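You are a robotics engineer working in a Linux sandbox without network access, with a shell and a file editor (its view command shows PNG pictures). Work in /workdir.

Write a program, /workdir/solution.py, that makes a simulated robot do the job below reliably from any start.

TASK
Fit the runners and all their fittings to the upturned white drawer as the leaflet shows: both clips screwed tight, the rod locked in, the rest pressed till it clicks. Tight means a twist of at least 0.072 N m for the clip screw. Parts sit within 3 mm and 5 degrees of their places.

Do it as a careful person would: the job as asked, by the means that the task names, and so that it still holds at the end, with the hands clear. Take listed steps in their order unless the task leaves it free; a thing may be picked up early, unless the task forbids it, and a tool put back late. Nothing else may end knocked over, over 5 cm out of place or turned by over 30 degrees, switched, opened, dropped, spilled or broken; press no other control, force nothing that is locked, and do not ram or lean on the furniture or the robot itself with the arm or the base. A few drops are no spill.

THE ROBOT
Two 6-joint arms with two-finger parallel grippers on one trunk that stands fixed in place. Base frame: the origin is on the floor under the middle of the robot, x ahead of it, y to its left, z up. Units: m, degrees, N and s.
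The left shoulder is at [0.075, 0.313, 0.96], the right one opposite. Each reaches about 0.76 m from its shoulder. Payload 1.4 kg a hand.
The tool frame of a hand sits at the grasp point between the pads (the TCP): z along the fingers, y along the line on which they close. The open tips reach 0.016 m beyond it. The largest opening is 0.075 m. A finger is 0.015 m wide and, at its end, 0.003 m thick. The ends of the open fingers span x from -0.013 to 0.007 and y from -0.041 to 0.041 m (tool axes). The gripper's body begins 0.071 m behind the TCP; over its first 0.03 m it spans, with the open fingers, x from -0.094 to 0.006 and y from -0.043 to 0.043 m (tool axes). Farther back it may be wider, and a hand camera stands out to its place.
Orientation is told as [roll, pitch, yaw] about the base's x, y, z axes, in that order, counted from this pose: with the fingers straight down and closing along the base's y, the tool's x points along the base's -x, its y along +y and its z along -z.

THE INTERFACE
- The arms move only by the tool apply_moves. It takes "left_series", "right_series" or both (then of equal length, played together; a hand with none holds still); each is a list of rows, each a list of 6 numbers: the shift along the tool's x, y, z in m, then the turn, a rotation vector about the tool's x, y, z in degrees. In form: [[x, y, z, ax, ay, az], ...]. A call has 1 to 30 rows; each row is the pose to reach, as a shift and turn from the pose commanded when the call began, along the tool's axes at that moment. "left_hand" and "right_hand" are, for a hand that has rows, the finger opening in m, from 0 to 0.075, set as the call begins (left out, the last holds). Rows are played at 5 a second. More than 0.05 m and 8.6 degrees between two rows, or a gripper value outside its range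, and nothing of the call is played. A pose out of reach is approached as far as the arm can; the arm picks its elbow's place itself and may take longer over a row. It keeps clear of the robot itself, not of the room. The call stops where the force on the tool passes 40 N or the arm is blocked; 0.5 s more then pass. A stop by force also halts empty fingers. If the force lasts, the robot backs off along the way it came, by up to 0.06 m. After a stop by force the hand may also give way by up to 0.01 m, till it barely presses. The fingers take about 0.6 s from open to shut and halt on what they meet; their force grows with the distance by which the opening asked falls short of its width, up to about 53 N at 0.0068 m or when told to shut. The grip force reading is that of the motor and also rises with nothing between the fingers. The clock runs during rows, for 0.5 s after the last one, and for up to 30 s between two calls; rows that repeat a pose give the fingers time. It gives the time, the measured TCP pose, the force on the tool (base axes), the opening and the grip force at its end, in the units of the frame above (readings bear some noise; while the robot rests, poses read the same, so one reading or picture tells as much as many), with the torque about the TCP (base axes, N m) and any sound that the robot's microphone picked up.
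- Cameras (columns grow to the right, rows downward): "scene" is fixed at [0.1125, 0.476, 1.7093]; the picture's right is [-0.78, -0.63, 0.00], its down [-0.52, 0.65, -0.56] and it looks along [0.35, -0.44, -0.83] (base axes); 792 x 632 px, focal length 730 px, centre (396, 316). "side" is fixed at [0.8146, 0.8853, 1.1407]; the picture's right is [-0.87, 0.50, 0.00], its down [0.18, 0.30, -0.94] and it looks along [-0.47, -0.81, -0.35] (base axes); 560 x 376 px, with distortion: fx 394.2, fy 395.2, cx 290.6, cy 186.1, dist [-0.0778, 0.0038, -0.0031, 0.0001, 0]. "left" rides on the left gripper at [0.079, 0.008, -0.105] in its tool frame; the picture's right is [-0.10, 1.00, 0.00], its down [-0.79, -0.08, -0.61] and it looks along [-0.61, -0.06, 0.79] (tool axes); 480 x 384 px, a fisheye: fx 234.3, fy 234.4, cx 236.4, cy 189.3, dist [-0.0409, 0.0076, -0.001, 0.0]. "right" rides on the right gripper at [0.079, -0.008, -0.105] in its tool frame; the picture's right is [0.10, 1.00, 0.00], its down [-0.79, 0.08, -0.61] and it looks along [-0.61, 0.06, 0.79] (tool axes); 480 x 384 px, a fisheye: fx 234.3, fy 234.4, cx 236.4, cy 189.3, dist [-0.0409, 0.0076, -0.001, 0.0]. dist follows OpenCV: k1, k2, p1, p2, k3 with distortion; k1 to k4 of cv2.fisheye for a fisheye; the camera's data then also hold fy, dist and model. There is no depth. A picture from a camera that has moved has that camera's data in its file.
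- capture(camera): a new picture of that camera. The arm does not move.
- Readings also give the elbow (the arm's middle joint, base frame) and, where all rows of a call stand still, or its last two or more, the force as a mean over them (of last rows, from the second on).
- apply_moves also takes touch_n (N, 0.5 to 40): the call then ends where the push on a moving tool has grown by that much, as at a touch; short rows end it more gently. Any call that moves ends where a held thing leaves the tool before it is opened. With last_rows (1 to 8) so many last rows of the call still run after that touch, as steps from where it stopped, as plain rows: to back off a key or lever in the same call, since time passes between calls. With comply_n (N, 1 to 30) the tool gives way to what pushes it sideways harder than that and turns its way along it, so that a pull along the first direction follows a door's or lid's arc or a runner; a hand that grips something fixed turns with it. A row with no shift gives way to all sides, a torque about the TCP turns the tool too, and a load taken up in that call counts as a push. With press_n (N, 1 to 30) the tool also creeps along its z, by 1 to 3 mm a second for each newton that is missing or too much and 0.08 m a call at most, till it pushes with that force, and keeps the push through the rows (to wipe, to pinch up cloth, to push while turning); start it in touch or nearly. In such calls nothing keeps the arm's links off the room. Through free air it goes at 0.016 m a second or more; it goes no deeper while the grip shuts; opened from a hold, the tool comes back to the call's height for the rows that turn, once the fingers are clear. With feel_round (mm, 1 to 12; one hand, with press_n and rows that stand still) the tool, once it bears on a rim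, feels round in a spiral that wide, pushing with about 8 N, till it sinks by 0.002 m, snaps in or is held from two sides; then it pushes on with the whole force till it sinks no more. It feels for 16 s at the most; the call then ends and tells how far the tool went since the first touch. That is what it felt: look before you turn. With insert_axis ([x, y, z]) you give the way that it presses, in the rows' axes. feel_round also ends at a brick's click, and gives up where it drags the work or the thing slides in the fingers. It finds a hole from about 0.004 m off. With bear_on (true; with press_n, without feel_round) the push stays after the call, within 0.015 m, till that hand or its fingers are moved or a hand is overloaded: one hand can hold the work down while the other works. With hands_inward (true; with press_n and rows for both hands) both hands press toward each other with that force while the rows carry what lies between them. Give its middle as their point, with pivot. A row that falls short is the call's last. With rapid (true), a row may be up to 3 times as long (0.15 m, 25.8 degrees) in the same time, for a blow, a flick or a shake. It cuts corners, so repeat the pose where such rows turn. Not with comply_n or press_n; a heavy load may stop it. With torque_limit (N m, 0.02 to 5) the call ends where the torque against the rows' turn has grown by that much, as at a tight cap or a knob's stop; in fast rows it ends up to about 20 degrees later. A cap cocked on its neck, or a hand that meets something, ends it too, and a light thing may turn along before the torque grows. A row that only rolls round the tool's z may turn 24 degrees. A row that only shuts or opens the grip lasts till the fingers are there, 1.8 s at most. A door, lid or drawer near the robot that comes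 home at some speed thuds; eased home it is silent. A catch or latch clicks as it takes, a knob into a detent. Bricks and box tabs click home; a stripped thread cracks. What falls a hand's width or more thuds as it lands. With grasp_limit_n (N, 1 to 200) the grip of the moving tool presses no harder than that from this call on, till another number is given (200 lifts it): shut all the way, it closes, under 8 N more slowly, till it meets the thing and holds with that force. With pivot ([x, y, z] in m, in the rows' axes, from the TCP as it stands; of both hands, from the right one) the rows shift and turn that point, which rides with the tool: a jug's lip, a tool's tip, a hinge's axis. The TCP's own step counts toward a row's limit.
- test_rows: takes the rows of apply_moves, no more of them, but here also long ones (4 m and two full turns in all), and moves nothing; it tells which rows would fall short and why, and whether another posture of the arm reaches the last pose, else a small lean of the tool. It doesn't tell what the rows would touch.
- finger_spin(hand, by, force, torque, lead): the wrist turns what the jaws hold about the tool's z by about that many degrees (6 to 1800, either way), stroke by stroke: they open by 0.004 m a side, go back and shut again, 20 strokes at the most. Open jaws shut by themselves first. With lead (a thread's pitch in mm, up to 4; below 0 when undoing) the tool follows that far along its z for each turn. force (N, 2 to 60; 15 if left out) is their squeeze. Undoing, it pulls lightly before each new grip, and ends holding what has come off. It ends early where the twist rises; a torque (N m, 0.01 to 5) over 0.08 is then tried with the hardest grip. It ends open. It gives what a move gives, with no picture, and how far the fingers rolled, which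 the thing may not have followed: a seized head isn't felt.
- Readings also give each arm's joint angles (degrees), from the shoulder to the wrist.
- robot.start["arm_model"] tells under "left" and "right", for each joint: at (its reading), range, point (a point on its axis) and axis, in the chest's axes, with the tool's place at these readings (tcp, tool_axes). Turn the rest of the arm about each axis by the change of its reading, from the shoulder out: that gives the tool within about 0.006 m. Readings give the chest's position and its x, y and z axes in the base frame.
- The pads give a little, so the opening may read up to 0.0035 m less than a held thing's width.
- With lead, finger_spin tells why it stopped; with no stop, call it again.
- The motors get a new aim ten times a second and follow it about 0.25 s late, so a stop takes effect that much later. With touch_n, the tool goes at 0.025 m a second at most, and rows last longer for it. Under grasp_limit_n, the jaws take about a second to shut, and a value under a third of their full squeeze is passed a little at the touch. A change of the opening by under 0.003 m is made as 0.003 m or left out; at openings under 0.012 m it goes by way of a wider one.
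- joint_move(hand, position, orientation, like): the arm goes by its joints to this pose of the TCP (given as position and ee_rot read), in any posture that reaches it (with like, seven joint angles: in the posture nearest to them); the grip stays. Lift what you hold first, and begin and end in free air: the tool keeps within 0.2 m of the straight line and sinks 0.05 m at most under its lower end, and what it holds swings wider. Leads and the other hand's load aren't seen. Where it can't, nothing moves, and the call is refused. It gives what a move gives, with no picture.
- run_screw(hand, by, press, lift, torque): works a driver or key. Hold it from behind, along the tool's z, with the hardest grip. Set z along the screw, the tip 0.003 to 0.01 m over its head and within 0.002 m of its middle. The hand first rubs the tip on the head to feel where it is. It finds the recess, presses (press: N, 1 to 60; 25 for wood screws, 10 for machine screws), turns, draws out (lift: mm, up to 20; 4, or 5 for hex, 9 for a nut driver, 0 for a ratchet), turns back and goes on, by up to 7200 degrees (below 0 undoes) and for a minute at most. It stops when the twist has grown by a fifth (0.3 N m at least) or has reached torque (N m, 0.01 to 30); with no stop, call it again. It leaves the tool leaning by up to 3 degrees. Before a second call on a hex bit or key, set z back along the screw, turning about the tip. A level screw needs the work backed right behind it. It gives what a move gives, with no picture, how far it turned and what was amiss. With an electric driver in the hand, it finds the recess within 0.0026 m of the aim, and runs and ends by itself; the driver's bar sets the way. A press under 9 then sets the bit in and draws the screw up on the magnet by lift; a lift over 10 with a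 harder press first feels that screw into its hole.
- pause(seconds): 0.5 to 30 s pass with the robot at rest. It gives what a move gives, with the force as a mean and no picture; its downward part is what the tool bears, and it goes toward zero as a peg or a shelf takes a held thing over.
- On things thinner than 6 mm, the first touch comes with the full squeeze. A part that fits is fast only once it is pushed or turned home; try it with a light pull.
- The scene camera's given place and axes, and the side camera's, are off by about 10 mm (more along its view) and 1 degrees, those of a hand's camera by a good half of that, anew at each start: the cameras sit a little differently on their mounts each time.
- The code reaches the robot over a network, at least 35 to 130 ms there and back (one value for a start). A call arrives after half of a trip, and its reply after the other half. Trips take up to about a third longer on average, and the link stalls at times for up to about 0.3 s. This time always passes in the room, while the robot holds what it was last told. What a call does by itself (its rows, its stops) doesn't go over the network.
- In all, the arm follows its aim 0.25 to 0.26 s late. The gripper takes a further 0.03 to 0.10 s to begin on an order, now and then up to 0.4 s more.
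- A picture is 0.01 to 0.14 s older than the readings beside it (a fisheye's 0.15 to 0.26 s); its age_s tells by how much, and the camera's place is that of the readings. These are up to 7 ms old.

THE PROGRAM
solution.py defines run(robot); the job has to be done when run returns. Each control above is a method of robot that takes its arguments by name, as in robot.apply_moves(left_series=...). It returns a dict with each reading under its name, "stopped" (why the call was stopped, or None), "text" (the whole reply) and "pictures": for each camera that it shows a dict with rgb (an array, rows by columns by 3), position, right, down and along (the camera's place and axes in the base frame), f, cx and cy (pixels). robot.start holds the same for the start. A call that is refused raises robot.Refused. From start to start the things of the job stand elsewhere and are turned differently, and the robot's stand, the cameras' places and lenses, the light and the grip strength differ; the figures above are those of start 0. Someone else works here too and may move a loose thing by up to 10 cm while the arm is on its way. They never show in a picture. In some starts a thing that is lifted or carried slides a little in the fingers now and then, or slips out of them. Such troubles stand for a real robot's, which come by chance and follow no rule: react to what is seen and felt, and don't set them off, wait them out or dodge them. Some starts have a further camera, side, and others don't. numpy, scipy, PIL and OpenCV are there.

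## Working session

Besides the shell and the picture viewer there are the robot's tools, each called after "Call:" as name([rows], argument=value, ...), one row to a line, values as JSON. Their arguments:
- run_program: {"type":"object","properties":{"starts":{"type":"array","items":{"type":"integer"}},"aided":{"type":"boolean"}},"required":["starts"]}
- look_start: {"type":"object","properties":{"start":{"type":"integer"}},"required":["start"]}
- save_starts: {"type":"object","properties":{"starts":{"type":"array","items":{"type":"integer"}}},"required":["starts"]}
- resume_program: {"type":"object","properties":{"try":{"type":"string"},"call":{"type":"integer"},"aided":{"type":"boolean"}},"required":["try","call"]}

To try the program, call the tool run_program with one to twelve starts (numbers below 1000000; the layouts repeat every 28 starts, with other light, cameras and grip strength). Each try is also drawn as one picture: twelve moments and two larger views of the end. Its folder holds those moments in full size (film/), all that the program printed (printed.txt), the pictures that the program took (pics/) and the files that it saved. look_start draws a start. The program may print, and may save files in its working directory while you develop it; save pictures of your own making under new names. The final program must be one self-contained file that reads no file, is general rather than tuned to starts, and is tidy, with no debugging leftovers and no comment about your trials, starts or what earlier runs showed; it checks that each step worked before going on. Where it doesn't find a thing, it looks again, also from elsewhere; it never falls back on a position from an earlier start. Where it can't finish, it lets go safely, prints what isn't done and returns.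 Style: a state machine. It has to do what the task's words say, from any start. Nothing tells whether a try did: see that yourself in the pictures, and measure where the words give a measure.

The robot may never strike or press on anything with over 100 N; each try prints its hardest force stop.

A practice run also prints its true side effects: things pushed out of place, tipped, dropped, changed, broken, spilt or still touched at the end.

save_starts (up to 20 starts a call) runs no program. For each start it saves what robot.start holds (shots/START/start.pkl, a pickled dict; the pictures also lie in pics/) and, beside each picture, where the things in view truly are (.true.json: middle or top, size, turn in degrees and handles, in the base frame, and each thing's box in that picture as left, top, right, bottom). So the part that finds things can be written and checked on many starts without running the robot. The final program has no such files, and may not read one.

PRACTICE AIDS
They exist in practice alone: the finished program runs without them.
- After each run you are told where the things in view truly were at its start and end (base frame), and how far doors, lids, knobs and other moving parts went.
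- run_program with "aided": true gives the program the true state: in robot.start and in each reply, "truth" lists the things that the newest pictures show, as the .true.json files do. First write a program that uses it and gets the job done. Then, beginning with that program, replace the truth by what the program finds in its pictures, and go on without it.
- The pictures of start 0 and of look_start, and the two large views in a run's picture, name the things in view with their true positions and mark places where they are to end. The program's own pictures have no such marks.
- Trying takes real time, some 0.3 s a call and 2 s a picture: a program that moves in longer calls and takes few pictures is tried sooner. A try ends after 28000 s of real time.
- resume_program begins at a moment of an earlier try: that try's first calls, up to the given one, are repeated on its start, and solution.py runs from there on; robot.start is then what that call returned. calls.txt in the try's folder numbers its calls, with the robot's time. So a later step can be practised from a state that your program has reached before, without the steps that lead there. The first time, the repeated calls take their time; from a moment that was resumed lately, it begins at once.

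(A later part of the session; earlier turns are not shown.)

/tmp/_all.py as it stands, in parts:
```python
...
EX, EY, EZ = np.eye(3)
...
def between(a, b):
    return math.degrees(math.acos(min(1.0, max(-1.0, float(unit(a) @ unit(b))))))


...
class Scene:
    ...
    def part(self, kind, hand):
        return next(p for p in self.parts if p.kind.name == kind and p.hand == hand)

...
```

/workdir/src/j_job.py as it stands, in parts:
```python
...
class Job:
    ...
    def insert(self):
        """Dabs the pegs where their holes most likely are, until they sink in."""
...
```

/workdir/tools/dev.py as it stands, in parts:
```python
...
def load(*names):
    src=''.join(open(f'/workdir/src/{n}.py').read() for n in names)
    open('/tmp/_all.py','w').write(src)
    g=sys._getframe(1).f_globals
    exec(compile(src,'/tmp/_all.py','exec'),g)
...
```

```bash
cd /workdir; cat src/j_job.py
```

```text
# ---------------------------------------------------------------- the job

STEPS = (('clip',), ('screw',), ('lever', 'wheel'), ('runner',), ('damper', 'buffer'), ('bearing',), ('rod',), ('lock',))
LOOKOUTS = ((0.32, 0.44, 1.04), (0.26, 0.3, 1.0), (0.4, 0.36, 1.02))
SURVEY = ((-0.15, 0.38), (0.06, 0.44), (0.19, 0.33), (0.195, 0.13), (-0.185, 0.19))
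WIDER_SURVEY = ((-0.06, 0.06), (0.06, 0.08), (-0.02, 0.2), (-0.08, 0.52), (0.13, 0.52), (0.24, 0.22), (0.22, 0.0), (-0.17, 0.03))
ENTRIES = {'clip': vec(5, 0, 0) * MM, 'runner': vec(4, -4, 0) * MM}
LIGHT_PUSHES = {'clip': (10,), 'rod': (6,), 'screw': ()}
ROD_SHIFTS = (0, 3.5, -3.5, 7, -7, 0, 10.5, -10.5, 2, -2, 5, -5, 9, -9)
MOST_TRIES, MOST_DABS, MOST_HOOKS, MOST_DRAGS, MOST_TROUBLES = 40, 14, 12, 14, 50
OTHER = {'left': 'right', 'right': 'left'}
FAR_SEAT, RUBBING = 5.5, 3.0
TIGHT, ROLL_SPRING, ROUND_HEAD, OFF_HEAD = 0.072, 7.5, 0.0175, 0.013


class Trouble(Exception):
    """A move didn't go as planned."""


def must(done):
    if not done:
        raise Trouble


def raised(T, height, way=EZ):
    return shifted(T, height * way)


class Holes:
    """Where the holes may truly be, from where they are thought to be; they are less sure along the line of sight."""

    PLACES = np.array([[x, y, 0] for x in range(-20, 21) for y in range(-20, 21)]) * 0.25 * MM

    def __init__(self, along, spread, across):
        """across is 1 for the axes along which the pegs have to meet them."""
        miss = np.hypot(self.PLACES @ along / 0.001, self.PLACES @ np.cross(EZ, along) / 0.00065) / spread
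        self.belief = (np.exp(-0.5 * miss ** 2) + 0.12 * np.exp(-0.5 * (miss / 2.2) ** 2)) * (self.PLACES == self.PLACES * across).all(1)
        self.across = across

    def rule_out(self, place):
        self.belief *= 1 - 0.85 * np.exp(-0.5 * (((self.PLACES - place) * self.across) ** 2).sum(1) / 0.0006 ** 2)

    def likeliest(self):
        return self.PLACES[cv2.GaussianBlur(self.belief.reshape(41, 41), (0, 0), 2.5).argmax()]


class Job:
    """The state machine. Each state is a method that returns the next one, or None when there is no more to do."""

    def __init__(self, robot):
        self.robot, self.scene = robot, Scene()
        self.arms = {hand: Arm(robot, hand) for hand in SIGN}
        self.arm = self.arms['left']
        self.order = [p for i, kinds in enumerate(STEPS) for hand in ('left', 'right', 'right', 'left')[2 * (i % 2):][:2]
                      for kind in kinds for p in self.scene.parts if (p.kind.name, p.hand) == (kind, hand)]
        self.unsurveyed = ['right', 'left']
        self.part = self.grip = self.held = self.target = self.rest = self.shift = self.stroke = self.after = None
        self.troubles, self.drags, self.dragged, self.parking, self.restoring = 0, 0, 0.0, None, False
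        self.width, self.seen, self.rounds, self.sure, self.pressed_before = 0.0, 0.0, 0, False, False
        for hand, arm in self.arms.items():
            arm.find_mount(robot.start['pictures'][hand])

    # ------------------------------------------------------------ moving and looking

    def space(self, without=None):
        return Space(self.scene, without)

    def load(self):
        return None if self.held is None else self.part.body(self.held)

    def use(self, hand):
        if self.arm.hand != hand:
            self.go(self.arm.rest, WIDEST)
            self.arm = self.arms[hand]

    def go(self, goal, opening=None, space=None):
        """Goes to these joint angles; fingers that have no room to open here are opened there."""
        arm, load, space, q = self.arm, self.load(), space or self.space(), self.arm.q[None]
        if opening is not None and opening > arm.opening:
            if room_of(arm.hand, q, opening)[0] < 0 or space.clearance(arm.hand, *stack([arm.pose()]), q, opening)[0] < 2:
                self.go(goal, None, space)
                must(arm.hold(3, opening))
                return
        arm.opening = arm.opening if opening is None else max(opening, arm.opening)
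        points = None if load is None else apply(load.T, load.shape.points[::3])
        stops, fault = route(arm, space, goal, points)
        note('go', len(stops), fault)
        if not arm.glide(stops, opening):
            arm.shunned.append(goal)
            raise Trouble
        if arm.adrift:
            must(arm.anchor(arm.calibration.true(goal)))

    def way_up(self, T):
        return ways_up(self.arm, *stack([T]), self.held is None)[0]

    def hover(self, T, opening=None, lowest=0.012):
        """Goes to a free place above the tool pose T; gives the heights that lead down from there."""
        arm, load, way, space = self.arm, self.load(), self.way_up(T), self.space()
        heights = lowest + np.arange(6) * 0.007
        p = T[:3, 3] + np.outer(heights, way)
        R = np.repeat(T[None, :3, :3], len(p), 0)
        width = arm.width if opening is None else opening
        q, room = arm.calibration.joints_many(R, p, width)
        levels = space.clearance(arm.hand, R, p, q, width, TRAVEL + 1)
        if load is not None:
            levels = np.minimum(levels, space.levels(apply(load.T, load.shape.points[::3]) @ R[0].T + p[:, None], 0, TRAVEL + 1))
        height = heights[np.argmax(levels - 0.01 * np.arange(len(p)) + 9 * np.minimum(room - 0.3, 0))]
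        self.go(arm.joints_for(raised(T, height, way)), opening, space)
        return np.r_[height, np.linspace(height, 0, 2 + int(height / 0.007))[:-1]]

    def look(self):
        """A picture from the hand; one that fits the scene badly, or puts the hand well off its place, is taken again."""
        part = self.part if self.part is not None and self.part.state != 'slot' else None
        expected = self.arm.pose()
        view = look(self.arm, self.scene, part, self.load())
        note_view(self, view, expected)
        if (view.score <= 0.4 or gap(view.tool, expected)[0] > 0.005) and self.arm.hold(2):
            view = look(self.arm, self.scene, part, self.load())
            note_view(self, view, expected)
        return view

    def look_at(self, point, distance, others=()):
        q = viewpoint(self.arm, self.space(), point, distance, [v.T[:3, 3] for v in others])
        if q is None:
            return []
        self.go(q, WIDEST)
        return [self.look()]

    def rise(self, height, opening=None):
        """Draws the hand straight up, shaking it so that it doesn't drag."""
        arm, T, height = self.arm, self.arm.pose(), max(height, 0.028 * self.arm.adrift)
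        poses = [raised(T, h, self.way_up(T)) for h in np.r_[0.002, 0.005, np.linspace(0.009, height, 1 + int(height / 0.009))]]
        poses = [P for P, room in zip(poses, arm.calibration.joints_many(*stack(poses), arm.width)[1]) if room > -1] or poses[:1]
        arm.play(arm.through(poses) + [arm.aim(arm.joints_for(poses[-1]))], opening)
        if arm.adrift:
            must(arm.anchor(poses[-1]))

    def reach(self, T, by=(), close=0.0012, **options):
        """Settles at T again and again until the fingertips are that close to it; gives the distance that is left."""
        arm = self.arm
        must(arm.settle(T, by, **options))
        first = arm.miss(T)
        arm.adapt(T, 0.15 * (norm(first) < 0.005))
        bias = arm.bias
        try:
            for turn_number in range(7):
                miss, slack = arm.miss(T), close * (1 + 0.1 * turn_number)
                if max(abs(miss[2]), norm(miss[:2])) < slack or turn_number > 2 and miss[2] > 0.006:
                    break
                arm.adapt(T, 0.25)
                must(arm.settle(T) if abs(miss[2]) > slack else arm.trim(T))
        finally:
            arm.bias = bias
        note('reach', turn_number, first * 1e3, arm.miss(T) * 1e3, np.degrees(arm.bias) * 10)
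        return norm(arm.miss(T))

    def refit(self, view, T, prior):
        """The score and the pose with which the part in hand or at rest fits a view near the pose T."""
        part, scene = self.part, self.scene
        body = part.body(T)
        fit = Fit([view], [body], scene.landmarks(part) + scene.surroundings(part), body.centre(), prior, None, (5, 3.5, 2.5, 1.5), 300)
        return fit.score * (fit.count > 8), fit.M @ T

    def shows(self, view, T):
        """The share of the part that shows its colour where it would at the pose T; about a half if the view can't tell."""
        body = self.part.body(T)
        drawn, shown = Patch(view, self.scene, self.part, body.centre(), body.shape.radius).cover(body)
        note('cover', drawn, shown)
        return 0.55 if drawn < 40 else shown / drawn

    def lose(self, place):
        self.part.state, self.part.hint, self.held, self.arm.burden = 'lost', place, None, 0.0
        return self.choose

    # ------------------------------------------------------------ finding the parts

    def park(self):
        """Takes both hands out to the sides, so that neither is in the other's way."""
        self.after = self.park
        for self.arm in sorted(self.arms.values(), key=lambda arm: -arm.side * arm.read[1, 3]):
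            must(self.arm.glide([self.arm.rest], WIDEST))
        self.after = self.seek_board
        return self.seek_board

    def seek_board(self):
        """Finds the board in the first pictures, or else in new ones with the hands elsewhere."""
        first = self.robot.start['pictures']
        board = find_board(first, self.scene)
        for place in LOOKOUTS:
            if board is None:
                for hand, self.arm in self.arms.items():
                    must(self.arm.glide([solve(hand, pose(turn(EY, -25) @ DOWN, place * vec(1, SIGN[hand], 1)))]))
                board = find_board({name: self.robot.capture(camera=name)['pictures'][name] for name in first}, self.scene)
        if board is None:
            print('The board with the drawer was not found.')
            return None
        note('board', board[:3, 3] * 1e3)
        for hand, arm in self.arms.items():
            arm.calibration = Calibration(hand, board)
            arm.rest_at(max(REST_Y * arm.side, board[1, 3] - 0.47))
        self.after = None
        return self.choose

    def survey(self):
        """Looks over one side of the board for parts that have left their slots."""
        hand, self.part = self.unsurveyed[0], None
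        parts = [p for p in self.scene.parts if p.hand == hand]
        self.use(hand)
        must(self.arm.glide([solve(hand, pose(DOWN, (0.28, 0.41 * SIGN[hand], 0.97)))]))
        views = [self.look()] + self.tour(SURVEY)
        find_leaflet(views, self.scene, hand)
        for part in parts:
            drawn, shown = self.in_slot(part, views)
            part.state = 'lost' if shown < 0.25 * drawn else 'slot'
        note('missing', [p.name for p in self.scene.parts if p.state == 'lost'], vec(*self.scene.feet[hand]) * 1e3)
        self.unsurveyed.remove(hand)
        self.identify(views, parts)
        return self.choose

    def in_slot(self, part, views):
        """In how many pixels the part should show if it were in its slot, and in how many it does."""
        body = part.body(part.slot)
        return sum((Patch(v, self.scene, part, body.centre(), part.shape.radius).cover(body) for v in views), vec(0, 0))

    def tour(self, places):
        points = [vec(x, y * self.arm.side, 0) for x, y in places]
        space = self.space()
        return [v for point in points for v in self.look_at(point + (space.height(point) + 0.008) * EZ, 0.23)]

    def identify(self, views, parts):
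        """Takes a closer look at whatever the views show that could be one of these parts, while any is lost."""
        spots = [(spot, k) for k, view in enumerate(views) for spot in spots_in(view, self.scene)]
        backing = [len({j for other, j in spots if other.family == spot.family and norm(other.place - spot.place) < 0.018})
                   for spot, _ in spots]
        spots = list(zip([spot for spot, _ in spots], backing))
        for _ in range(3 + 2 * sum(p.state == 'lost' for p in parts)):
            ranked = [(spot.unlike(p) - 2.0 * min(n, 3), spot) for spot, n in spots for p in parts if p.state == 'lost']
            unlike, spot = min(ranked, key=lambda r: r[0], default=(math.inf, None))
            if unlike > 5:
                return
            found = self.inspect(spot.place, [p for p in parts if p.state == 'lost' and spot.unlike(p) < 14])
            note('spot', spot.place * 1e3, round(unlike, 1), found and found.name)
            points = spot.place[None] if found is None else apply(found.T, found.shape.points)
            spots = [(s, n) for s, n in spots if s.family != spot.family or np.linalg.norm(points - s.place, axis=1).min() > 0.012]

    def inspect(self, place, parts, views=()):
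        """Looks at a place from several sides until it is clear which of the parts lies there, and how; gives that part."""
        views, best = list(views), None
        for count in range(2, 5):
            while len(views) < count:
                more = self.look_at(place, 0.21 if any(p.long for p in parts) else 0.15, views)
                if not more:
                    break
                views += more
            if not views:
                return None
            space = self.space()
            sightings = sorted((Sighting(p, views, self.scene, space, place) for p in parts), key=lambda s: -s.score)
            if sightings[0].score < 0.45:
                sightings = sorted(sightings + [Sighting(p, views, self.scene, space, place, True) for p in parts], key=lambda s: -s.score)
            if best is not None and sightings[0].score < best.score - 0.12:
                continue
            best = sightings[0]
            lead = min([best.lead] + [best.score - s.score for s in sightings if s.part is not best.part])
            note('sighting', [(s.part.name, round(s.score, 2)) for s in sightings], round(lead, 2), best.T is not None and told_off(self, best.part, best.T))
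            if best.score < 0.25 or best.score < 0.4 and count > 2 or best.score > 0.6 and lead > 0.05 or len(views) < count:
                break
            place = best.part.body(best.T).centre()
        if best.score < 0.45:
            return None
        best.part.T, best.part.state, best.part.hint = best.T, 'loose', None
        return best.part

    def find(self):
        """Looks for a lost part: where it was last, then all over its side, then on the other side.
        One that was let go in its seat and lies nowhere near is first felt for there."""
        part, hint = self.part, self.part.hint
        part.tries, part.hint = part.tries + 1, None
        if hint is not None:
            self.use('left' if hint[1] + 0.1 * self.arm.side > 0 else 'right')
            views = []
            for distance in (0.2, 0.25):
                if part.state == 'lost':
                    views += self.look_at(hint, distance, views)
                    self.search(views, [part])
            if part.state == 'lost':
                self.inspect(hint, [part])
< truncated lines 291-628 >
...they are to be."""
        return apply(self.arm.pose() @ self.held, self.part.pegs) - apply(self.target, self.part.pegs)

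    def push(self, steps, aside=0.0, way=-EZ, rest=1):
        """Pushes the held part down, shaking; each step is a height and a force."""
        arm, point = self.arm, apply(self.target, self.part.pegs) + aside
        path = [arm.pushing(self.at(height, aside), force * way, point) for height, force in steps]
        return arm.play(arm.shaken(path, 1.15 * (-1.0) ** np.arange(len(path), 0, -1)) + path[-1:] * rest)

    def insert(self):
        """Dabs the pegs where their holes most likely are, until they sink in."""
        part, arm, name, depth = self.part, self.arm, self.part.kind.name, self.part.kind.depth
        entry = ENTRIES.get(name, 0 * EZ) * vec(1, part.side, 1)
        heights = self.hover(self.at(depth + 0.003, entry), lowest=0.006)
        self.holding()
        view = self.look()
        if not self.see_held(view) and self.rounds:
            self.sure = False
            return self.carry
        if len(heights) > 4:
            must(arm.settle(self.at(depth + 0.008, entry), [self.at(depth + 0.003 + h, entry) for h in heights[:-1]]))
            view, heights = self.look(), heights[-1:]
            self.see_held(view)
        point, drift, dabs = apply(self.target, part.pegs), np.zeros(3), []
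        across = vec(1, name not in ('rod', 'lock'), 0)
        holes = Holes(unit((point - view.T[:3, 3]) * vec(1, 1, 0) + 1e-6), 1 + 0.6 * self.rounds, across)
        for dab in range(MOST_DABS):
            aside = (ROD_SHIFTS[dab] * MM * EY if name == 'rod' else holes.likeliest()) - drift
            swing = nudge(np.r_[0, 0, 0, 0, 0, (0, 1, 0, -1)[dab % 4] * (dab > 5) * 0.0007 / part.shape.radius], point)
            way = [self.at(depth + 0.003 + h, aside + entry * min(h / 0.005, 1)) for h in heights]
            must(arm.land(swing @ self.at(depth, aside), point + aside, 4 if name == 'rod' else 2.5, way))
            if self.offset()[2] < depth - 0.0011 and norm(self.offset() * across) < 0.004:
                must(self.push([(self.offset()[2] - h * MM, f) for h, f in ((0.5, 3), (1, 4), (1.5, 4))], self.offset() * vec(1, 1, 0)))
            self.holding()
            offset = self.offset()
            note('dab', aside * 1e3, off(arm.pose() @ self.held, self.target), told(self, part, self.target[:3, 3]))
            sunk, touching = offset[2] < depth - 0.0026 and norm(offset * across) < 0.004, abs(offset[2] - depth) < 0.0026
            dabs = dabs + [(aside, offset)] if touching and across[1] else []
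            if self.clicked() or self.caught(dabs[-5:]) or sunk and self.lined_up(0.0018 + 0.0001 * dab):
                return self.press
            if touching or sunk:
                drift = drift + 0.35 * (np.clip(self.offset() - aside, -0.004, 0.004) * vec(1, 1, 0) - drift)
            if touching:
                heights = ()
                holes.rule_out(offset)
            if not touching or norm(offset[:2] - aside[:2]) > 0.005 or name == 'rod':
                arm.adrift |= not sunk and norm(offset - aside - depth * EZ) > 0.007
                heights, drift, touching = (0.009, 0.009, 0.006, 0.003), drift * (not arm.adrift), False
                self.rise(0.012)
            if dab % 4 == 1 or not touching:
                self.see_landed(touching)
        return self.withdraw

    @staticmethod
    def caught(dabs):
        """Whether the part stayed in one place over these dabs although it was sent elsewhere, as it does in its hole."""
        return len(dabs) > 4 and norm(dabs[-1][0] - dabs[0][0]) > 0.0024 and norm(np.ptp([went for _, went in dabs], axis=0)) < 0.0014

    def lined_up(self, slack):
        """Whether a part that has sunk in is at its place along its seat. The rod's gears set it there; a lock can slide."""
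        if self.part.kind.name == 'rod':
            tool = self.arm.pose()
            self.held = inv(tool) @ shifted(tool @ self.held, -self.offset()[1] * EY)
        elif self.part.kind.name == 'lock':
            self.see_held(self.look())
            note('lined', self.offset() * 1e3)
            return abs(self.offset()[1]) < slack
        return True

    def withdraw(self):
        """Lifts the held part off its seat for a new attempt; after two, the part is laid down and taken anew."""
        self.rise(0.02)
        self.rounds += 1
        self.sure, self.pressed_before = self.rounds < 2, False
        self.part.balked += [self.arm.pose()] * (not self.sure and self.part.tries > 4)
        return self.carry

    def see_landed(self, touching):
        """Looks at the held part; the height at which it touches tells how far it is from the camera."""
        view = self.look()
        self.see_held(view)
        if touching:
            ray = unit(apply(view.tool, GRIP_POINT) - view.T[:3, 3])
            slide = np.clip(self.part.kind.depth - self.offset()[2], -0.002, 0.002) * ray * ray[2] / (ray[2] ** 2 + 0.15)
            self.held = inv(view.tool) @ shifted(view.tool @ self.held, 0.6 * slide)

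    def ramp(self):
        """The way to push the held part home, and the forces to try. The command must not run too far ahead of the soft arm,
        nor too fast; an arm that is stretched out gives less if it pushes somewhat aslant."""
        if self.part.kind.name in LIGHT_PUSHES:
            return -EZ, LIGHT_PUSHES[self.part.kind.name]
        T, point = self.at(0), apply(self.target, self.part.pegs)
        give = self.arm.give(T, -EZ, point)
        way = -EZ - np.clip((norm(give) - 0.006) / 0.008, 0, 0.3) * unit(give * vec(1, 1, 0))
        give = norm(self.arm.give(T, way, point))
        first, last = min(17, 0.095 / give), min(32, 0.172 / give)
        return way, np.linspace(first, last, 1 + math.ceil((last - first) / min(5, 0.024 / give)))

    def press(self):
        """Pushes the part home in the grip until it clicks; it is let go only if it sits in its holes."""
        part, arm, name, force = self.part, self.arm, self.part.kind.name, 3.0
        if name in ('screw', 'rod'):
            must(self.push([(h, 2) for h in np.linspace(self.offset()[2], part.kind.stands, 6)] + [(part.kind.stands, 3)] * 2))
        way, goals = self.ramp()
        for goal in goals:
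            if self.clicked():
                break
            height = np.clip(self.offset()[2], 0, part.kind.depth)
            done = self.push(zip(np.linspace(height, 0.5 * MM, 5), np.linspace(force, goal, 5)), way=way, rest=2)
            force = goal if done else 0.0
            note('push', goal, off(arm.pose() @ self.held, self.target), arm.force, arm.heard, way * 10, told(self, part, self.target[:3, 3]))
            if not done:
                break
        if force > 3:
            self.push([(max(self.offset()[2], 0), f) for f in np.linspace(force, 4 if name == 'runner' else 1.5, 5)[1:]], way=way)
        self.holding()
        if not self.clicked():
            part.balked += [arm.pose()] * (name not in LIGHT_PUSHES)
            self.see_held(self.look())
            if norm(self.offset() - part.kind.stands * EZ) > 0.0045 or (self.pressed_before or name == 'lock') and not self.is_fast():
                return self.withdraw
        return self.let_go

    def let_go(self):
        self.after = self.check
        self.release()
        return self.check

    def is_fast(self):
        """Tries the held part with a light pull; one that stays counts as having clicked."""
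        height = self.offset()[2]
        pulled = not self.arm.adrift and self.push([(height + 0.002, -force) for force in (1, 3, 4.5, 4.5)])
        fast = pulled and self.offset()[2] < height + 0.0035
        note('fast', fast, self.offset() * 1e3, self.arm.heard)
        if fast:
            self.push([(height, 0)] * 2)
            self.arm.heard.append('click')
        return fast

    def clicked(self):
        sounds = [s for s in self.arm.heard if s in ('snap', 'click', 'pop')]
        return bool(sounds) and sounds[-1] != 'pop'

    def check(self):
        """Looks whether the part that was let go sits in its place."""
        part, name, self.after, self.arm.shunned = self.part, self.part.kind.name, None, []
        expected = raised(self.target, part.kind.stands)
        view = self.look()
        score, T = self.refit(view, expected, stiffness((0.0007, 0.0007, 0.0012), min(1.5, 0.06 / part.shape.radius)))
        note('check', round(score, 2), off(T, expected), self.arm.heard, told(self, part, self.target[:3, 3]))
        if self.clicked():
            part.T, part.state = self.target, 'home'
        elif score < 0.25 and not part.glints or part.apart(T, expected) > 0.0035 + 0.012 * part.shape.radius:
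            part.presumed = expected
            return self.lose(part.body(expected).centre())
        elif name in ('clip', 'rod'):
            part.T, part.state = self.target, 'home'
        else:
            part.T, part.state = raised(expected, MM * (name != 'screw')), 'set'
        return self.choose

    def strokes(self, space):
        """Tool poses at the screw's head, from the start to the end of the longest turn that the hand can make."""
        arm, best = self.arm, []
        for lean in (12, 6, 18, 0):
            R = np.array([turn(EZ, yaw) @ turn(EY, -lean) @ DOWN for yaw in range(220, -221, -10)])
            p = self.part.seat[:3, 3] + 0.0012 * EZ + math.sin(math.radians(lean)) * 0.003 * EZ - R @ vec(0.002 + lean / 12e3, 0, TIP)
            q, room = arm.calibration.joints_many(R, p, ROUND_HEAD)
            first, on, last = (space.clearance(arm.hand, R, p + MM * EZ, q, width, 3) for width in (ROUND_HEAD, 0.009, OFF_HEAD))
            runs = [range(a, b + 1) for a in np.flatnonzero(first > 2) for b in np.flatnonzero(last > 2) if 0 < b - a < 21]
            runs = [run for run in runs if room[run].min() > 3 and on[run].min() > 1]
            run = max(runs, key=lambda run: len(run) + 0.1 * min(room[run].min(), 15), default=())
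            if len(run) > len(best) + 1:
                best = [pose(R[i], p[i]) for i in run]
        return best

    def tighten(self):
        """Turns the screw in by its head, stroke by stroke, until it resists with well over the twist asked."""
        self.use(self.part.hand)
        part, arm = self.part, self.arm
        part.tries += 1
        poses = self.strokes(self.space(part))
        note('strokes', len(poses), poses and between(poses[0][:3, 2], -EZ))
        must(len(poses) > 3)
        misses, back = 0, []
        for _ in range(520 // len(poses)):
            squeeze = 200 if part.turned > 2400 else 42
            gripped = free = self.grip_head(poses[0], squeeze, back)
            if gripped:
                path = arm.led([arm.joints_for(T) for T in poses[::-2][::-1]])
                free = arm.play(path + path[-1:], rapid=True, torque_limit=0.1 if part.turned > 1900 else 0.17)
                part.turned += (10 * len(poses) - 15) * free
            note('stroke', part.turned, free, arm.width, arm.squeeze, arm.miss(poses[-1]) * 1e3, told(self, part, part.seat[:3, 3]))
            misses = 0 if gripped else misses + 1
            if free and part.turned < 2600:
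                over = [arm.joints_for(raised(T, 0.016)) for T in poses[::-2] + poses[:1]]
                must(arm.play([solve(arm.hand, arm.command)] * 2 + arm.led(over[:1]) * 2, OFF_HEAD))
                back = arm.led(over)
                continue
            self.leave_head()
            if misses > 2:
                part.presumed = part.T
                return self.lose(part.seat[:3, 3])
            if gripped and self.twist(poses[len(poses) // 3], squeeze) > 1.25 * TIGHT:
                part.T, part.state = part.seat, 'home'
                return self.choose
            part.turned, back = part.turned + 60, []
        return self.choose

    def grip_head(self, T, squeeze, back=()):
        """Comes down on the screw's head and grips it; back is the rows that lead there from the last stroke."""
        arm = self.arm
        if not back:
            self.go(arm.joints_for(raised(T, 0.02)), ROUND_HEAD)
            self.look()
        if self.reach(T, [raised(T, h) for h in (0.014, 0.009, 0.005)], 0.0018, opening=ROUND_HEAD, first=back, rapid=True) > 0.0035:
            arm.adrift = True
            return False
        must(arm.hold(3, 0.0, grasp_limit_n=squeeze))
        return 0.006 < arm.width < 0.0105

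    def leave_head(self):
        must(self.arm.hold(2, self.arm.opening or self.arm.width + 0.005))
        self.rise(0.02)

    def twist(self, T, squeeze):
        """The twist with which the screw resists, told by the torque and by how much farther the wrist trails in the grip."""
        arm, head = self.arm, self.part.seat[:3, 3]

        def trail(start, degrees):
            poses = [nudge(np.r_[0, 0, 0, 0, 0, -math.radians(degrees + a)], head) @ start for a in (2, 4, 6, 6)]
            must(arm.play([arm.aim(arm.joints_for(P)) for P in poses]))
            return ROLL_SPRING * (solve(arm.hand, arm.command)[5] - arm.q[5]), arm.reply[arm.hand + '_moment'][2]

        self.go(arm.joints_for(raised(T, 0.02)))
        empty = [trail(raised(T, 0.02), a) for a in (0, 6)]
        gripping = [trail(T, a) for a in (0, 6, 12)] if self.grip_head(T, squeeze) else empty
        note('twist', np.array(empty).T * 100, np.array(gripping).T * 100, told(self, self.part, head))
        self.leave_head()
        return np.mean(gripping) - np.mean(empty)

    # ------------------------------------------------------------ ending

    def recover(self):
        """Gets clear after a move was stopped, and goes on with the part if it is still in the hand."""
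        part, arm = self.part, self.arm
        place = apply(arm.pose(), GRIP_POINT)
        arm.back_off()
        if part is not None:
            part.tries += 1
        if self.held is not None and arm.width > 0.003:
            if self.clicked():
                return self.let_go
            self.rise(0.025)
            return self.carry
        if self.held is not None:
            self.lose(place * vec(1, 1, 0) + (self.space().height(place) + 0.006) * EZ)
        elif self.grip is not None and part is self.grip.plan.part:
            part.failed.append(self.grip.tool)
        if arm.width > 0.003:
            arm.hold(2, min(arm.width + 0.008, WIDEST))
        self.rise(0.03)
        return self.after or self.choose

    def finish(self):
        """Takes the hand away."""
        self.go(self.arm.rest, WIDEST)


def run(robot):
    job = Job(robot)
    state = job.park
    while state is not None and job.troubles < MOST_TROUBLES + 10:
        try:
            state = state()
        except Exception as error:
            print(f'{state.__name__} was broken off: {error!r}')
            state, job.troubles = job.recover, job.troubles + 1
    left = [part.name for part in job.order if part.state != 'home']
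    print('Not fitted: ' + ', '.join(left) if left else 'All parts are fitted.')
```

```bash
cd /workdir; sed -n 288,632p src/j_job.py
```

```text
                    self.search(views, [part])
            if part.state == 'lost':
                self.inspect(hint, [part])
        if part.presumed is not None and (part.state == 'lost' or part.apart(part.T, part.presumed) < 0.005):
            part.T, part.state, part.presumed = part.presumed, 'set', None
        for hand, places in ((part.hand, SURVEY), (part.hand, WIDER_SURVEY), (OTHER[part.hand], SURVEY + WIDER_SURVEY)):
            if part.state == 'lost':
                self.use(hand)
                self.search(self.tour(places), [p for p in self.scene.parts if p.hand == part.hand])
        part.tries += 3 * (part.state == 'lost')
        return self.choose

    def search(self, views, parts):
        for part in parts:
            if part.state == 'lost' and not part.touched:
                drawn, shown = self.in_slot(part, views)
                if drawn > 50 and shown > 0.55 * drawn:
                    part.T, part.state = part.slot, 'slot'
        self.identify(views, parts)

    # ------------------------------------------------------------ taking and carrying

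    def choose(self):
        """Picks what to do next. A part that has just been lost is looked for first."""
        part, self.parking = next((p for p in self.order if p.state != 'home'), None), None
        if part is None or self.hopeless(part):
            return self.restore
        if self.unsurveyed:
            return self.survey
        self.part = next((p for p in self.order if p.state == 'lost' and p.hint is not None), part)
        note_part(self)
        if self.part.state == 'lost':
            return self.find
        return self.tighten if part.state == 'set' and part.kind.name == 'screw' else self.take

    def hopeless(self, part):
        return part.tries > MOST_TRIES or self.troubles > MOST_TROUBLES

    def take(self):
        """Plans how to take the part, with the hand on its side or, if that does badly, with the other.
        Where its seat or the part itself is hard to reach, that is put right first."""
        part, space = self.part, self.space(self.part)
        plan = Plan(self.arms[part.hand], part, space)
        nearer = self.pulling(part.hand) if plan.onward.min() > FAR_SEAT and plan.stretch > 0.6 and not self.parking else None
        if nearer is not None:
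            return nearer
        self.grip = plan.take(part.failed)
        if part.state == 'loose' and (self.grip is None or self.grip.strain > 3.5):
            self.grip = cheapest([self.grip, Plan(self.arms[OTHER[part.hand]], part, space, plan).take(part.failed)])
        note_take(self, self.grip)
        awkward = part.state == 'loose' and (self.grip is None or self.grip.strain + len(part.failed) > 4.2)
        if self.parking == 'if it can be':
            part.spared += 1 if self.grip and self.grip.strain < 5 else 2
            return self.grasp if self.grip and self.grip.strain < 5 else self.choose
        remedy = (self.make_room() or self.remedy()) if awkward else None
        part.tries += remedy is None
        return remedy or (self.grasp if self.grip else self.lose(part.body().centre()))

    def confirm(self, view):
        """The part's pose from a close view, or None if it isn't where it was; a pose that was found twice is trusted."""
        part = self.part
        if part.state == 'loose':
            prior = stiffness((0.0015, 0.0015, 0.0012), (1.5, 1.5, 4))
        else:
            prior = stiffness((0.01, 0.0004, 0.0004), 0.3) if part.kind.name == 'rod' else stiffness(0.0004, 0.7)
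        score, T = self.refit(view, part.T, prior)
        shown = self.shows(view, T)
        note('hover', round(score, 2), round(shown, 2), off(T, part.T), told_off(self, part, T))
        likely = score > 0.25 and shown > 0.4 or score > 0.45 and (shown > 0.25 or part.state == 'set') or max(score, shown) > 0.7
        if likely and part.apart(T, part.T) < 0.006:
            return T
        if (part.state != 'loose' or part.glints) and shown > 0.4 or part.doubted is not None and part.apart(part.doubted, part.T) < 0.004:
            return part.T
        part.doubted = part.T
        return None

    def grasp(self):
        part, take = self.part, self.grip
        self.use(take.plan.arm.hand)
        arm, top = self.arm, apply(part.T, part.hull)[:, 2].max() - apply(take.tool, TIP * EZ)[2]
        heights = self.hover(take.tool, take.opening, min(max(top, 0.006), 0.022) + 0.007)
        T = self.confirm(self.look())
        if T is None:
            part.presumed = part.T if part.state == 'set' else None
            return self.lose(part.body().centre())
        M, part.T, part.doubted = T @ inv(part.T), T, None
        tool = M @ take.tool
        reached = self.reach(tool, [raised(tool, h, self.way_up(tool)) for h in heights]) < 0.003
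        if reached:
            must(arm.hold(4, 0.0, grasp_limit_n=200))
            note('shut', arm.width, take.width, arm.squeeze)
        if not reached or arm.width < 0.003:
            part.failed.append(take.tool)
            arm.adrift |= not reached
            must(arm.hold(3, take.opening))
            self.rise(heights[0])
            return self.choose if part.state != 'loose' and not reached else self.lose(part.body().centre())
        fitting = -0.0042 < arm.width - take.width < 0.001
        fixed, self.pressed_before = part.state != 'loose' and fitting, part.state == 'set' and part.kind.name not in ('clip', 'rod')
        part.state, part.touched, part.presumed = 'held', True, None
        self.held, self.width = take.held, max(arm.width + MM, take.width * fitting)
        view = self.look()
        self.held, self.seen = self.squared(inv(view.tool) @ M @ take.lying, take.held), 0.0 if fixed else 1.0
        self.sure = (self.see_held(view, 1.0 + take.rough, True) or fixed or fitting and bool(part.failed)) and not take.rough
        part.failed += [] if self.sure or take.rough else [take.tool]
        arm.burden, arm.burden_at, arm.heard, self.rounds = part.kind.weight, apply(self.held, part.balance), [], 0
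        if self.pressed_before:
            self.target = part.nearest(part.seat, view.tool @ self.held)
            return self.press
        self.rise(0.024 if part.kind.name in ('screw', 'rod') else 0.016)
        return self.carry

    @staticmethod
    def squared(held, planned):
        """The part's pose in the hand once the pads have turned and pushed it to lie flat between them."""
        axis, middle = planned[1, :3], apply(inv(planned), GRIP_POINT)
        swing = np.cross(held[:3, :3] @ axis, EY)
        held = nudge(np.r_[0, 0, 0, unit(swing) * math.asin(min(norm(swing), 1))], apply(held, middle)) @ held
        return shifted(held, -apply(held, middle)[1] * EY)

    def see_held(self, view, doubt=1.0, resting=False):
        """Corrects the part's pose in the hand from a view; tells whether the view showed it convincingly."""
        part, tool = self.part, view.tool
        fixed, R, pivot = self.scene.landmarks(part) + self.scene.surroundings(part), tool[:3, :3], apply(tool, GRIP_POINT)
        body = part.body(tool @ self.held)
        prior = stiffness(vec(0.7 * doubt, 0.25, 0.7 * doubt) * MM, (0.6, 1.5 * doubt, 0.6), R)
        ray, lying = unit(pivot - view.T[:3, 3]), resting * np.outer(EZ, EZ) / (0.35 * doubt * MM) ** 2
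        prior[:3, :3] += lying if resting else np.outer(ray, ray) / (0.12 * MM) ** 2
        best = Fit([view], [body], fixed, pivot, prior, None, (4, 2.5, 1.5), 300)
        first = best.score
        if best.score < min(0.75 * self.seen, 0.5) and (self.rounds or not part.glints):
            slipped = doubt * (2 if first < 0.15 else 1)
            prior = stiffness((0.003, 0.0003, 0.003), (0.8, 2.5 * slipped, 0.8), R)
            prior[:3, :3] += lying
            for start in best_swings(view, [body], fixed, 12, keep=2):
                shift = (apply(start, pivot) - pivot) @ R * vec(1, 0, 1) @ R.T
                fit = Fit([view], [body], fixed, pivot, prior, pose(None, shift), (5, 3.5, 2.5, 1.5), 300)
                near = norm(apply(fit.M, pivot) - pivot) < 0.0055 and angle(fit.M[:3, :3]) < 5 + 3 * doubt + 5 * (slipped - doubt)
                if near and fit.score > max(best.score, first + 0.12, 0.42) and fit.count > 15:
                    best = fit
        note('held', round(first, 2), round(best.score, 2), best.count, off(inv(tool) @ best.M @ body.T, self.held), told_off(self, part, best.M @ body.T))
        if best.score > 0.25 and best.count > 8:
            self.held = inv(tool) @ best.M @ body.T
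        self.seen = max(best.score, 0.35)
        return best.score > 0.33 and best.count > 8 or part.glints

    def holding(self):
        must(self.arm.width > 0.003)

    def carry(self):
        self.holding()
        home = self.sure and not self.parking and not self.hopeless(self.part)
        self.target, self.rest = self.grip.plan.leave(self.held, self.width, home)
        note_leave(self, (self.target, self.rest))
        return self.insert if self.rest == SEAT else self.lay

    def lay(self):
        """Lays the held part down, to take it anew."""
        part, arm, space = self.part, self.arm, self.space()
        tool = self.target @ inv(self.held)
        heights = self.hover(tool)
        self.holding()
        self.see_held(self.look())
        corners = apply(tool @ self.held, part.hull)
        tips = skin_at(tool[None, :3, :3], tool[None, :3, 3], self.width + 0.007)[0]
        points = np.vstack([corners, tips])
        clear = points[:, 2] - space.height(points)
        tool = raised(tool, -clear.min())
        must(arm.land(tool, points[clear.argmin()], 0.5, [raised(tool, h) for h in heights]))
        self.release()
        place = part.body().centre()
        note('laid', place * 1e3, told(self, part, place))
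        found = self.inspect(place, [part])
        part.lays += [self.rest] * (1 if found and part.nearest_rest() == self.rest else 2)
        return self.choose if found else self.lose(place)

    def release(self):
        part, arm, T, space = self.part, self.arm, self.arm.pose(), self.space()
        gaps = np.minimum(self.width + 2 * vec(6, 3.5, 1.7) * MM, WIDEST)
        levels = space.clearance(arm.hand, *stack([raised(T, MM)] * 3), np.tile(arm.q, (3, 1)), gaps, 2)
        part.T, part.state, self.held, arm.burden = T @ self.held, 'loose', None, 0.0
        must(arm.hold(2, gaps[np.argmax(levels + vec(0, 0.1, 0.2) * (levels == 0))]))
        self.rise(0.028)

    # ------------------------------------------------------------ bringing a part into reach

    def remedy(self):
        """The state that makes a part before or behind the board easier to take, or None."""
        part, corners = self.part, apply(self.part.T, self.part.hull)
        x, y, _ = part.body().centre()
        hand, behind, beside = 'left' if y > 0 else 'right', corners[:, 0].min() - 0.175, np.abs(corners[:, 1]).min() > 0.435
        if corners[:, 2].min() > 0.012 or abs(x) < 0.172:
            return None
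        if x < 0:
            return None if beside else self.pushing(hand)
        state = self.pulling(hand) if behind < 0.045 and not beside else None
        if state is None and part.hooked < MOST_HOOKS and (beside or behind > 0.022):
            length = 0.06 if beside else np.clip(behind - 0.018, 0.02, 0.06)
            arm, space, crowded = self.arms[hand], self.space(part), self.space()
            self.stroke = hook(arm, part, space, crowded, length), 0.0
            if not self.stroke[0] and (self.grip is None or part.failed):
                self.stroke = rub(arm, part, space, crowded), RUBBING
            state = self.draw if self.stroke[0] else None
        if state is None and not beside and (self.grip is None or self.grip.strain + len(part.failed) > 6):
            return self.pulling(hand) or (self.pulling(OTHER[hand]) if abs(y) < 0.2 else None)
        return state

    def make_room(self):
        """The state that lays aside a loose part which keeps the hand from this one, or None."""
        middle = self.part.body().centre()
        for other in self.order if self.grip is None or self.grip.strain > 6 else ():
            close = other is not self.part and norm(other.body().centre() - middle) < 0.09 + other.shape.radius
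            if close and other.state == 'loose' and not other.touched and other.spared < 2:
                self.part, self.parking = other, 'if it can be'
                note_part(self)
                return self.take
        return None

    def pushing(self, hand):
        room = min(foot_at(self.scene.feet, 0.43 * SIGN[hand]) - 0.197, 0.045 if self.grip and self.grip.strain < 9 else 0.075)
        return self.sliding(hand, np.clip(room - self.scene.displaced(hand), 0, 0.03))

    def pulling(self, hand):
        return self.sliding(hand, -np.clip(0.13 + self.scene.displaced(hand), 0, 0.055))

    def sliding(self, hand, distance):
        """The state that slides this hand's end of the board away by the distance, or by as much as it can; or None."""
        space = self.space()
        for share in (1, 0.7, 0.45):
            if abs(share * distance) > 0.012 and self.drags < MOST_DRAGS and handle(self.arms[hand], space, share * distance) is not None:
                self.shift = hand, share * distance
                return self.clear
        return None

    def clear(self):
        """Before the board is slid, finds every part and lays aside those that it could push off the table or out of reach."""
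        hand, distance = self.shift
        for self.part in [p for p in self.order if p.state in ('lost', 'loose') and not self.hopeless(p)]:
            if self.part.state == 'lost':
                note_part(self)
                return self.find
            middle, corners = self.part.body().centre(), apply(self.part.T, self.part.hull)
            moved = apply(slide(hand, distance), middle)
            if distance < 0:
                swept = apply(inv(self.scene.table.T), moved)[0] < -0.15
            else:
                swept = 0 < corners[:, 0].min() < 0.175 + 1.3 * (moved - middle)[0] - 0.006 and self.part.spared < 2
            if swept and corners[:, 2].min() < 0.012 and np.abs(corners[:, 1]).min() < 0.45:
                note_part(self)
                self.parking = 'by all means' if distance < 0 else 'if it can be'
                return self.take
        return self.drag

    def drag(self):
        """Slides one end of the board along the table; the hand bears some of its weight meanwhile."""
        hand, distance = self.shift
        self.use(hand)
        arm, way = self.arm, np.sign(distance) * self.scene.table.T[:3, 0]
        self.part, self.grip, self.drags = None, None, self.drags + 1
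        tool, width = handle(arm, self.space(), distance), HANDLES[hand][2]
        must(tool is not None)
        note('drag', hand, distance, att(tool), tool[:3, 3] * 1e3)
        heights = self.hover(tool, width + HANDLE_GAP, 0.02)
        self.look()
        arm.adrift |= self.reach(tool, [raised(tool, h) for h in heights], 0.0018) > 0.0068
        must(not arm.adrift and arm.hold(4, 0.0, grasp_limit_n=200) and abs(arm.width - width) < 0.005)
        start, pull, self.dragged, self.after = arm.pose(), 5.0, 0.0, self.relocate

        def bearing(force):
            T = slide(hand, min(self.dragged / distance, 1) * distance) @ start
            return arm.pushing(T, force, apply(T, GRIP_POINT))

        for _ in range(45):
            free = arm.play([bearing(DRAG_LIFT * EZ + pull * way)] * 2)
            gain = (apply(arm.pose(), GRIP_POINT) - apply(start, GRIP_POINT))[0] - self.dragged
            self.dragged, pull = self.dragged + gain, pull + (gain * way[0] < 0.003)
            note('pull', pull, self.dragged * 1e3, arm.force, arm.width)
            arrived = self.dragged > max(distance - 0.009, 0.009) if distance > 0 else self.dragged < distance + 0.002
            if arrived or not free or pull > 23 or gain * way[0] < -0.005 or arm.width < width - 0.006:
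                break
        if free:
            distance = self.dragged or distance
            arm.play([bearing(share * (DRAG_LIFT * EZ + 0.6 * pull * way)) for share in (0.8, 0.5, 0.2, 0, 0)])
        must(arm.hold(3, width + HANDLE_GAP))
        self.rise(0.035)
        return self.relocate

    def relocate(self):
        """Finds where the board has got to. What lay loose by it may have moved, and is looked for anew."""
        arm, M, self.after = self.arm, slide(self.arm.hand, self.dragged), None
        for part in self.scene.parts:
            if part.state == 'loose' and apply(part.T, part.hull)[:, 2].min() < 0.011:
                part.state, part.hint, part.failed = 'lost', part.body().centre(), []
        self.scene.follow(M)
        for each in self.arms.values():
            each.calibration.follow(M, 0.01)
        guessed = arm.calibration.base
        self.tour(((0.0, 0.33), (0.0, 0.17), (0.08, 0.25)))
        M = guessed @ inv(arm.calibration.base)
        M = pose(turn(EZ, math.degrees(math.atan2(M[1, 0], M[0, 0]))), M[:3, 3] * vec(1, 1, 0))
        self.scene.follow(M)
        self.arms[OTHER[arm.hand]].calibration.follow(M, 0.0)
        note_board(self, M)
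        return self.choose

    def draw(self):
        """Draws a part nearer along the table, with the shut fingertips."""
        part, middle, (poses, force) = self.part, self.part.body().centre(), self.stroke
        self.use('left' if middle[1] > 0 else 'right')
        part.hooked += 1
        note('hook', force, len(poses), att(poses[0]), (apply(poses[0], TIP * EZ) - middle) * 1e3)
        arm, start = self.arm, poses[0]
        heights = self.hover(start, 0.0, 0.02)
        self.look()
        self.reach(raised(start, heights[0], self.way_up(start)), close=0.002)
        self.lose(middle + 0.7 * (poses[-1] - start)[:3, 3])
        part.failed = []
        down, back = [raised(start, h, self.way_up(start)) for h in heights], poses[-1:] * 2 if force else poses[-2:-4:-1]
        must(arm.play(arm.through(down) + arm.through(poses[:1] + poses, force) + arm.through(back)))
        note('hooked', arm.miss(poses[-3]) * 1e3, told(self, part, part.hint))
        self.rise(0.035)
        return self.choose

    def restore(self):
        """Slides the board back to where it stood."""
        self.drags, self.restoring = self.drags * self.restoring, True
        for hand in sorted(SIGN, key=lambda hand: -abs(self.scene.displaced(hand))):
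            away = self.scene.displaced(hand)
            state = self.sliding(hand, np.clip(-away, -0.07, 0.07)) if abs(away) > 0.02 else None
            if state is not None:
                return state
        return self.finish

    # ------------------------------------------------------------ fitting

    def at(self, height, aside=0.0):
        """The tool's pose for the held part this high over its seat."""
        return shifted(self.target, height * EZ + aside) @ inv(self.held)

    def offset(self):
        """Where the held part's pegs are, from where they are to be."""
        return apply(self.arm.pose() @ self.held, self.part.pegs) - apply(self.target, self.part.pegs)

    def push(self, steps, aside=0.0, way=-EZ, rest=1):
        """Pushes the held part down, shaking; each step is a height and a force."""
```

```bash
cd /workdir; export OMP_NUM_THREADS=1; sed -n 30,42p src/d_models.py; grep -n "rests" src/*.py | head -20; cat > /tmp/rs.py <<'E'
import sys
sys.path.insert(0,'/workdir/tools')
from dev import *
load('a_base','b_shapes','c_vision','d_models','e_arm','f_scene','g_space','i_find','h_grasp')
sc=Scene();p=sc.part('runner','left')
print([(i,round(between(d,-EZ)),np.round(d,2).tolist(),round(m)) for i,(d,m) in enumerate(p.rests)],p.balance*1e3,len(p.twins))
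from scipy.spatial import ConvexHull
h=p.hull[:,1:]*1e3;c=ConvexHull(h);print(np.round(h[c.vertices],1))
E
python /tmp/rs.py; (time python tools/t_chain.py runner left 0.353 -0.015 1) 2>&1 | tail -12
```

```text
            box('red', -6, 8, -2.5, 2.5, -7, 0)]


def runner_solids(side):
    holes = [round_hole('deep', -100, 0, 3.2, 21.8), slot_hole('deep', 0, 0, 30.8, 5.8, 21.8),
             slot_hole('deep', 94, 0, 14.6, 5.8, 21.8)]
    lugs = [box('steel', x - 15, x + 15, 11, 13, 21.8, 37.5) for x in (-59, 59)]
    return [box('steel', -117, 117, -13, 13, 0, 21.8)] + holes + lugs \
        + [peg('steel', x, y, 2.8, -6, 0, sides=12) for x, y in RUNNER_PEGS]


def damper_solids(side):
    return [soft_box('blue', -26, 26, -8, 8, 0, 15.7, 1.5), box('blue', -21, 9, -2.5, 2.5, -6, 0),
src/e_arm.py:194:        """The command under which the arm, with what it carries, rests at these joint angles."""
src/e_arm.py:236:            rests = []
src/e_arm.py:240:                rests.append(self.q)
src/e_arm.py:241:            miss = np.mean(rests, 0) - goal
src/e_arm.py:244:            note('anchor', np.degrees(np.mean(rests, 0) - goal) * 10, size * 1e3)
src/f_scene.py:21:        self.rests, self.grips = self._rests(), None
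src/f_scene.py:28:    def _rests(self):
src/f_scene.py:34:        hull, rests = ConvexHull(V), []
src/f_scene.py:37:            if any(between(e[:3], d) < 2 for down, _ in rests for d in self.twins @ down) or height > 0.04:
src/f_scene.py:42:                rests.append((e[:3], margin))
src/f_scene.py:43:        return rests
src/f_scene.py:47:        return int(np.argmax([(-self.twins @ down @ self.T[2, :3]).max() + (margin > 9) for down, margin in self.rests]))
src/h_grasp.py:242:        R, p, flat, g, twin = self._stances(grips, self.part.rests[rest][0], tip)
src/h_grasp.py:253:        cost += 8 * (tip > 0 and self.part.rests[rest][1] < 20)
src/h_grasp.py:269:            for rest, (down, margin) in enumerate(part.rests):
src/h_grasp.py:291:        rests = range(len(self.part.rests))
src/h_grasp.py:293:        lay = np.min([np.vstack([self._on_stages(self.grips, rest, LEAVING_GAPS[:1], tip)[0] for rest in rests]) for tip in tips], 0)
src/h_grasp.py:297:        take = np.vstack([self._on_stages(self.grips, rest, TAKING_GAPS[1:2], 0)[0] for rest in rests]) + self.grips.cost
src/h_grasp.py:298:        risk = np.array([REGRASP + 25 / self.part.rests[s[0]][1] + 4 * max(self.part.lays.count(s[0]) - 1, 0) for s in self.stages])
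src/h_grasp.py:376:            for rest in range(len(part.rests)):
[(0, 90, [0.0, -1.0, 0.0], 39), (1, 147, [0.0, -0.55, 0.84], 18), (2, 44, [0.0, 0.7, -0.72], 5), (3, 23, [-0.0, -0.39, -0.92], 26), (4, 90, [-0.0, 1.0, -0.0], 41)] [-0.008   0.1763 11.1338] 1
[[-13.   21.8]
 [-13.    0. ]
 [  1.2  -6. ]
 [  6.8  -6. ]
 [ 13.    0. ]
 [ 13.   37.5]
 [ 11.   37.5]]
0 8>3(49f-0.8) 1>SEAT(10f-0.0) [1s]
1 19>0(61f+0.9) 9>3(49f-0.8) 1>SEAT(9f+0.0) [1s]
3 1>SEAT(11f-0.0) [0s]
[(0, np.float64(14.4)), (1, np.float64(16.4)), (2, -1), (3, np.float64(7.0)), (4, np.float64(51.2))]
[(0, np.float64(14.4)), (1, np.float64(16.4)), (2, -1), (3, np.float64(7.0)), (4, np.float64(51.2))]
[(0, np.float64(14.4)), (1, np.float64(16.4)), (2, -1), (3, np.float64(7.0)), (4, np.float64(51.2))]

4 45>1(73c+1.0) 19>0(66c+0.9) 10>3(49f+0.8) 4>SEAT(9c-0.0) [2s]

real	0m6.475s
user	0m6.322s
sys	0m0.079s
```

```bash
cd /workdir; sed -n 494,535p runs/040_start631/log.txt | cut -c1-220; ls runs/040_start631 | head -20; grep -n "" runs/040_start631/calls.txt | awk '{print}' | sed -n 1,3p | cut -c1-200; awk '$2>1226 && $2<1256' runs/040_start631/calls.txt | cut -c1-260 | head -30
```

```text
 1213 == left runner loose 5 #575 [-33.1 225.7 31.3] tilt 90
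 1213 take L -0.1/45.5 w22 o36 lean10c cz-0.0 tip [-1.7 3.7 10.9] c [-0.0 -0.0 -1.0] 
 1213 go 1 0
 1218   view 111 #577 0.65 [-0.1 -0.1 0.2 0.1 -0.1 -0.2]
 1218 cover 9780 9538
 1218 hover 0.64 0.98 [-0.3 0.0 -0.0 0.3 -0.2 -0.1] tilt 90/90 ERR[-0.4 0.7 0.2]
 1223 reach 0 [-0.1 0.0 -1.0] [-0.1 0.0 -1.0] [0.5 5.1 0.7 -0.1 -1.3 -0.4]
 1224 shut 0.0218 0.0218 52.9
 1224   view 112 #580 0.65 [0.0 -0.4 0.0 -0.1 0.0 0.0]
 1224 held 0.63 0.63 157 [-0.1 0.1 0.1 0.1 0.3 0.2] tilt 90/90 ERR[-0.4 0.6 0.2]
 1227 leave (1 lean73c cz1.0 [-10.0 548.2 41.2] tilt 162)
 1227 go 5 0
 1232   view 113 #583 0.61 [0.2 0.4 0.9 0.0 -0.1 -0.1]
 1232 held 0.6 0.6 155 [0.4 0.0 0.3 0.3 -0.2 -0.3] tilt 160/161 ERR[-2.4 0.5 0.5]
 1245 laid [-5.9 543.0 25.7] TRUE([-3.0 525.0 24.0] -90 168)
 1245 go 4 0
 1250   view 114 #590 0.77 [0.7 -0.3 -0.0 -0.0 -0.1 -0.0]
 1250 go 1 0
 1253   view 115 #592 0.69 [-0.3 0.5 -0.6 0.1 0.1 -0.1]
 1253 sighting ((left runner 0.82)) 0.07 tilt 89/90 ERR[-0.8 -0.4 -0.1]
 1253 == left runner loose 6 #592 [-6.8 527.6 12.9] tilt 89
 1253 take L -0.1/49.5 w22 o36 lean10c cz-0.0 tip [-1.7 3.7 10.9] c [-0.0 -0.0 -1.0] 
 1253 go 3 0
 1258   view 116 #594 0.68 [-0.6 -0.7 0.3 -0.1 0.1 0.0]
 1258 cover 1.001e+04 9754
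 1258 hover 0.68 0.97 [0.1 0.4 0.6 0.3 0.3 -0.3] tilt 90/90 ERR[-0.8 -0.0 0.4]
 1262 reach 0 [0.8 -0.3 0.0] [0.8 -0.3 0.0] [0.2 4.9 0.5 0.0 -1.4 -0.5]
 1264 shut 0.0218 0.0218 53.9
 1264   view 117 #597 0.7 [-0.1 0.5 -0.1 -0.0 -0.0 0.1]
 1264 held 0.71 0.71 159 [0.0 0.0 0.1 0.1 -0.1 -0.1] tilt 90/90 ERR[-0.8 -0.2 0.3]
 1266 leave (1 lean73f cz1.0 [-10.0 548.2 41.2] tilt 162)
 1266 go 5 0
 1271   view 118 #600 0.6 [0.1 0.5 0.1 0.0 0.0 0.0]
 1271 held 0.67 0.67 160 [0.6 -0.2 0.4 -0.0 -0.1 -0.1] tilt 161/161 ERR[-1.7 0.4 -0.4]
 1284 laid [-7.6 544.0 24.4] TRUE([-9.0 523.0 24.0] -92 170)
 1284 go 4 0
 1289   view 119 #607 0.79 [0.8 -0.5 -0.1 -0.0 -0.1 -0.0]
 1289 go 1 0
 1292   view 120 #609 0.74 [-0.4 0.1 -0.5 0.0 0.1 -0.1]
 1292 sighting ((left runner 0.82)) 0.07 tilt 89/90 ERR[0.0 -0.1 -0.2]
 1292 == left runner loose 7 #609 [-10.0 531.9 12.8] tilt 89
 1292 take L -0.1/57.5 w22 o36 lean10c cz-0.0 tip [-1.7 3.7 10.9] c [-0.0 -0.0 -1.0] 
calls.txt
film
film.png
log.txt
pics
printed.txt
solution.py
views.pk
1:1 3.3 s apply_moves
2:2 6.3 s apply_moves
3:3 10.5 s apply_moves
581 1226.9 s apply_moves
582 1231.6 s apply_moves
583 1231.6 s capture
584 1236.0 s apply_moves
585 1239.2 s apply_moves
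586 1241.4 s apply_moves
587 1244.6 s apply_moves
588 1248.7 s apply_moves
589 1250.0 s apply_moves
590 1250.1 s capture
591 1252.6 s apply_moves
592 1252.6 s capture
```

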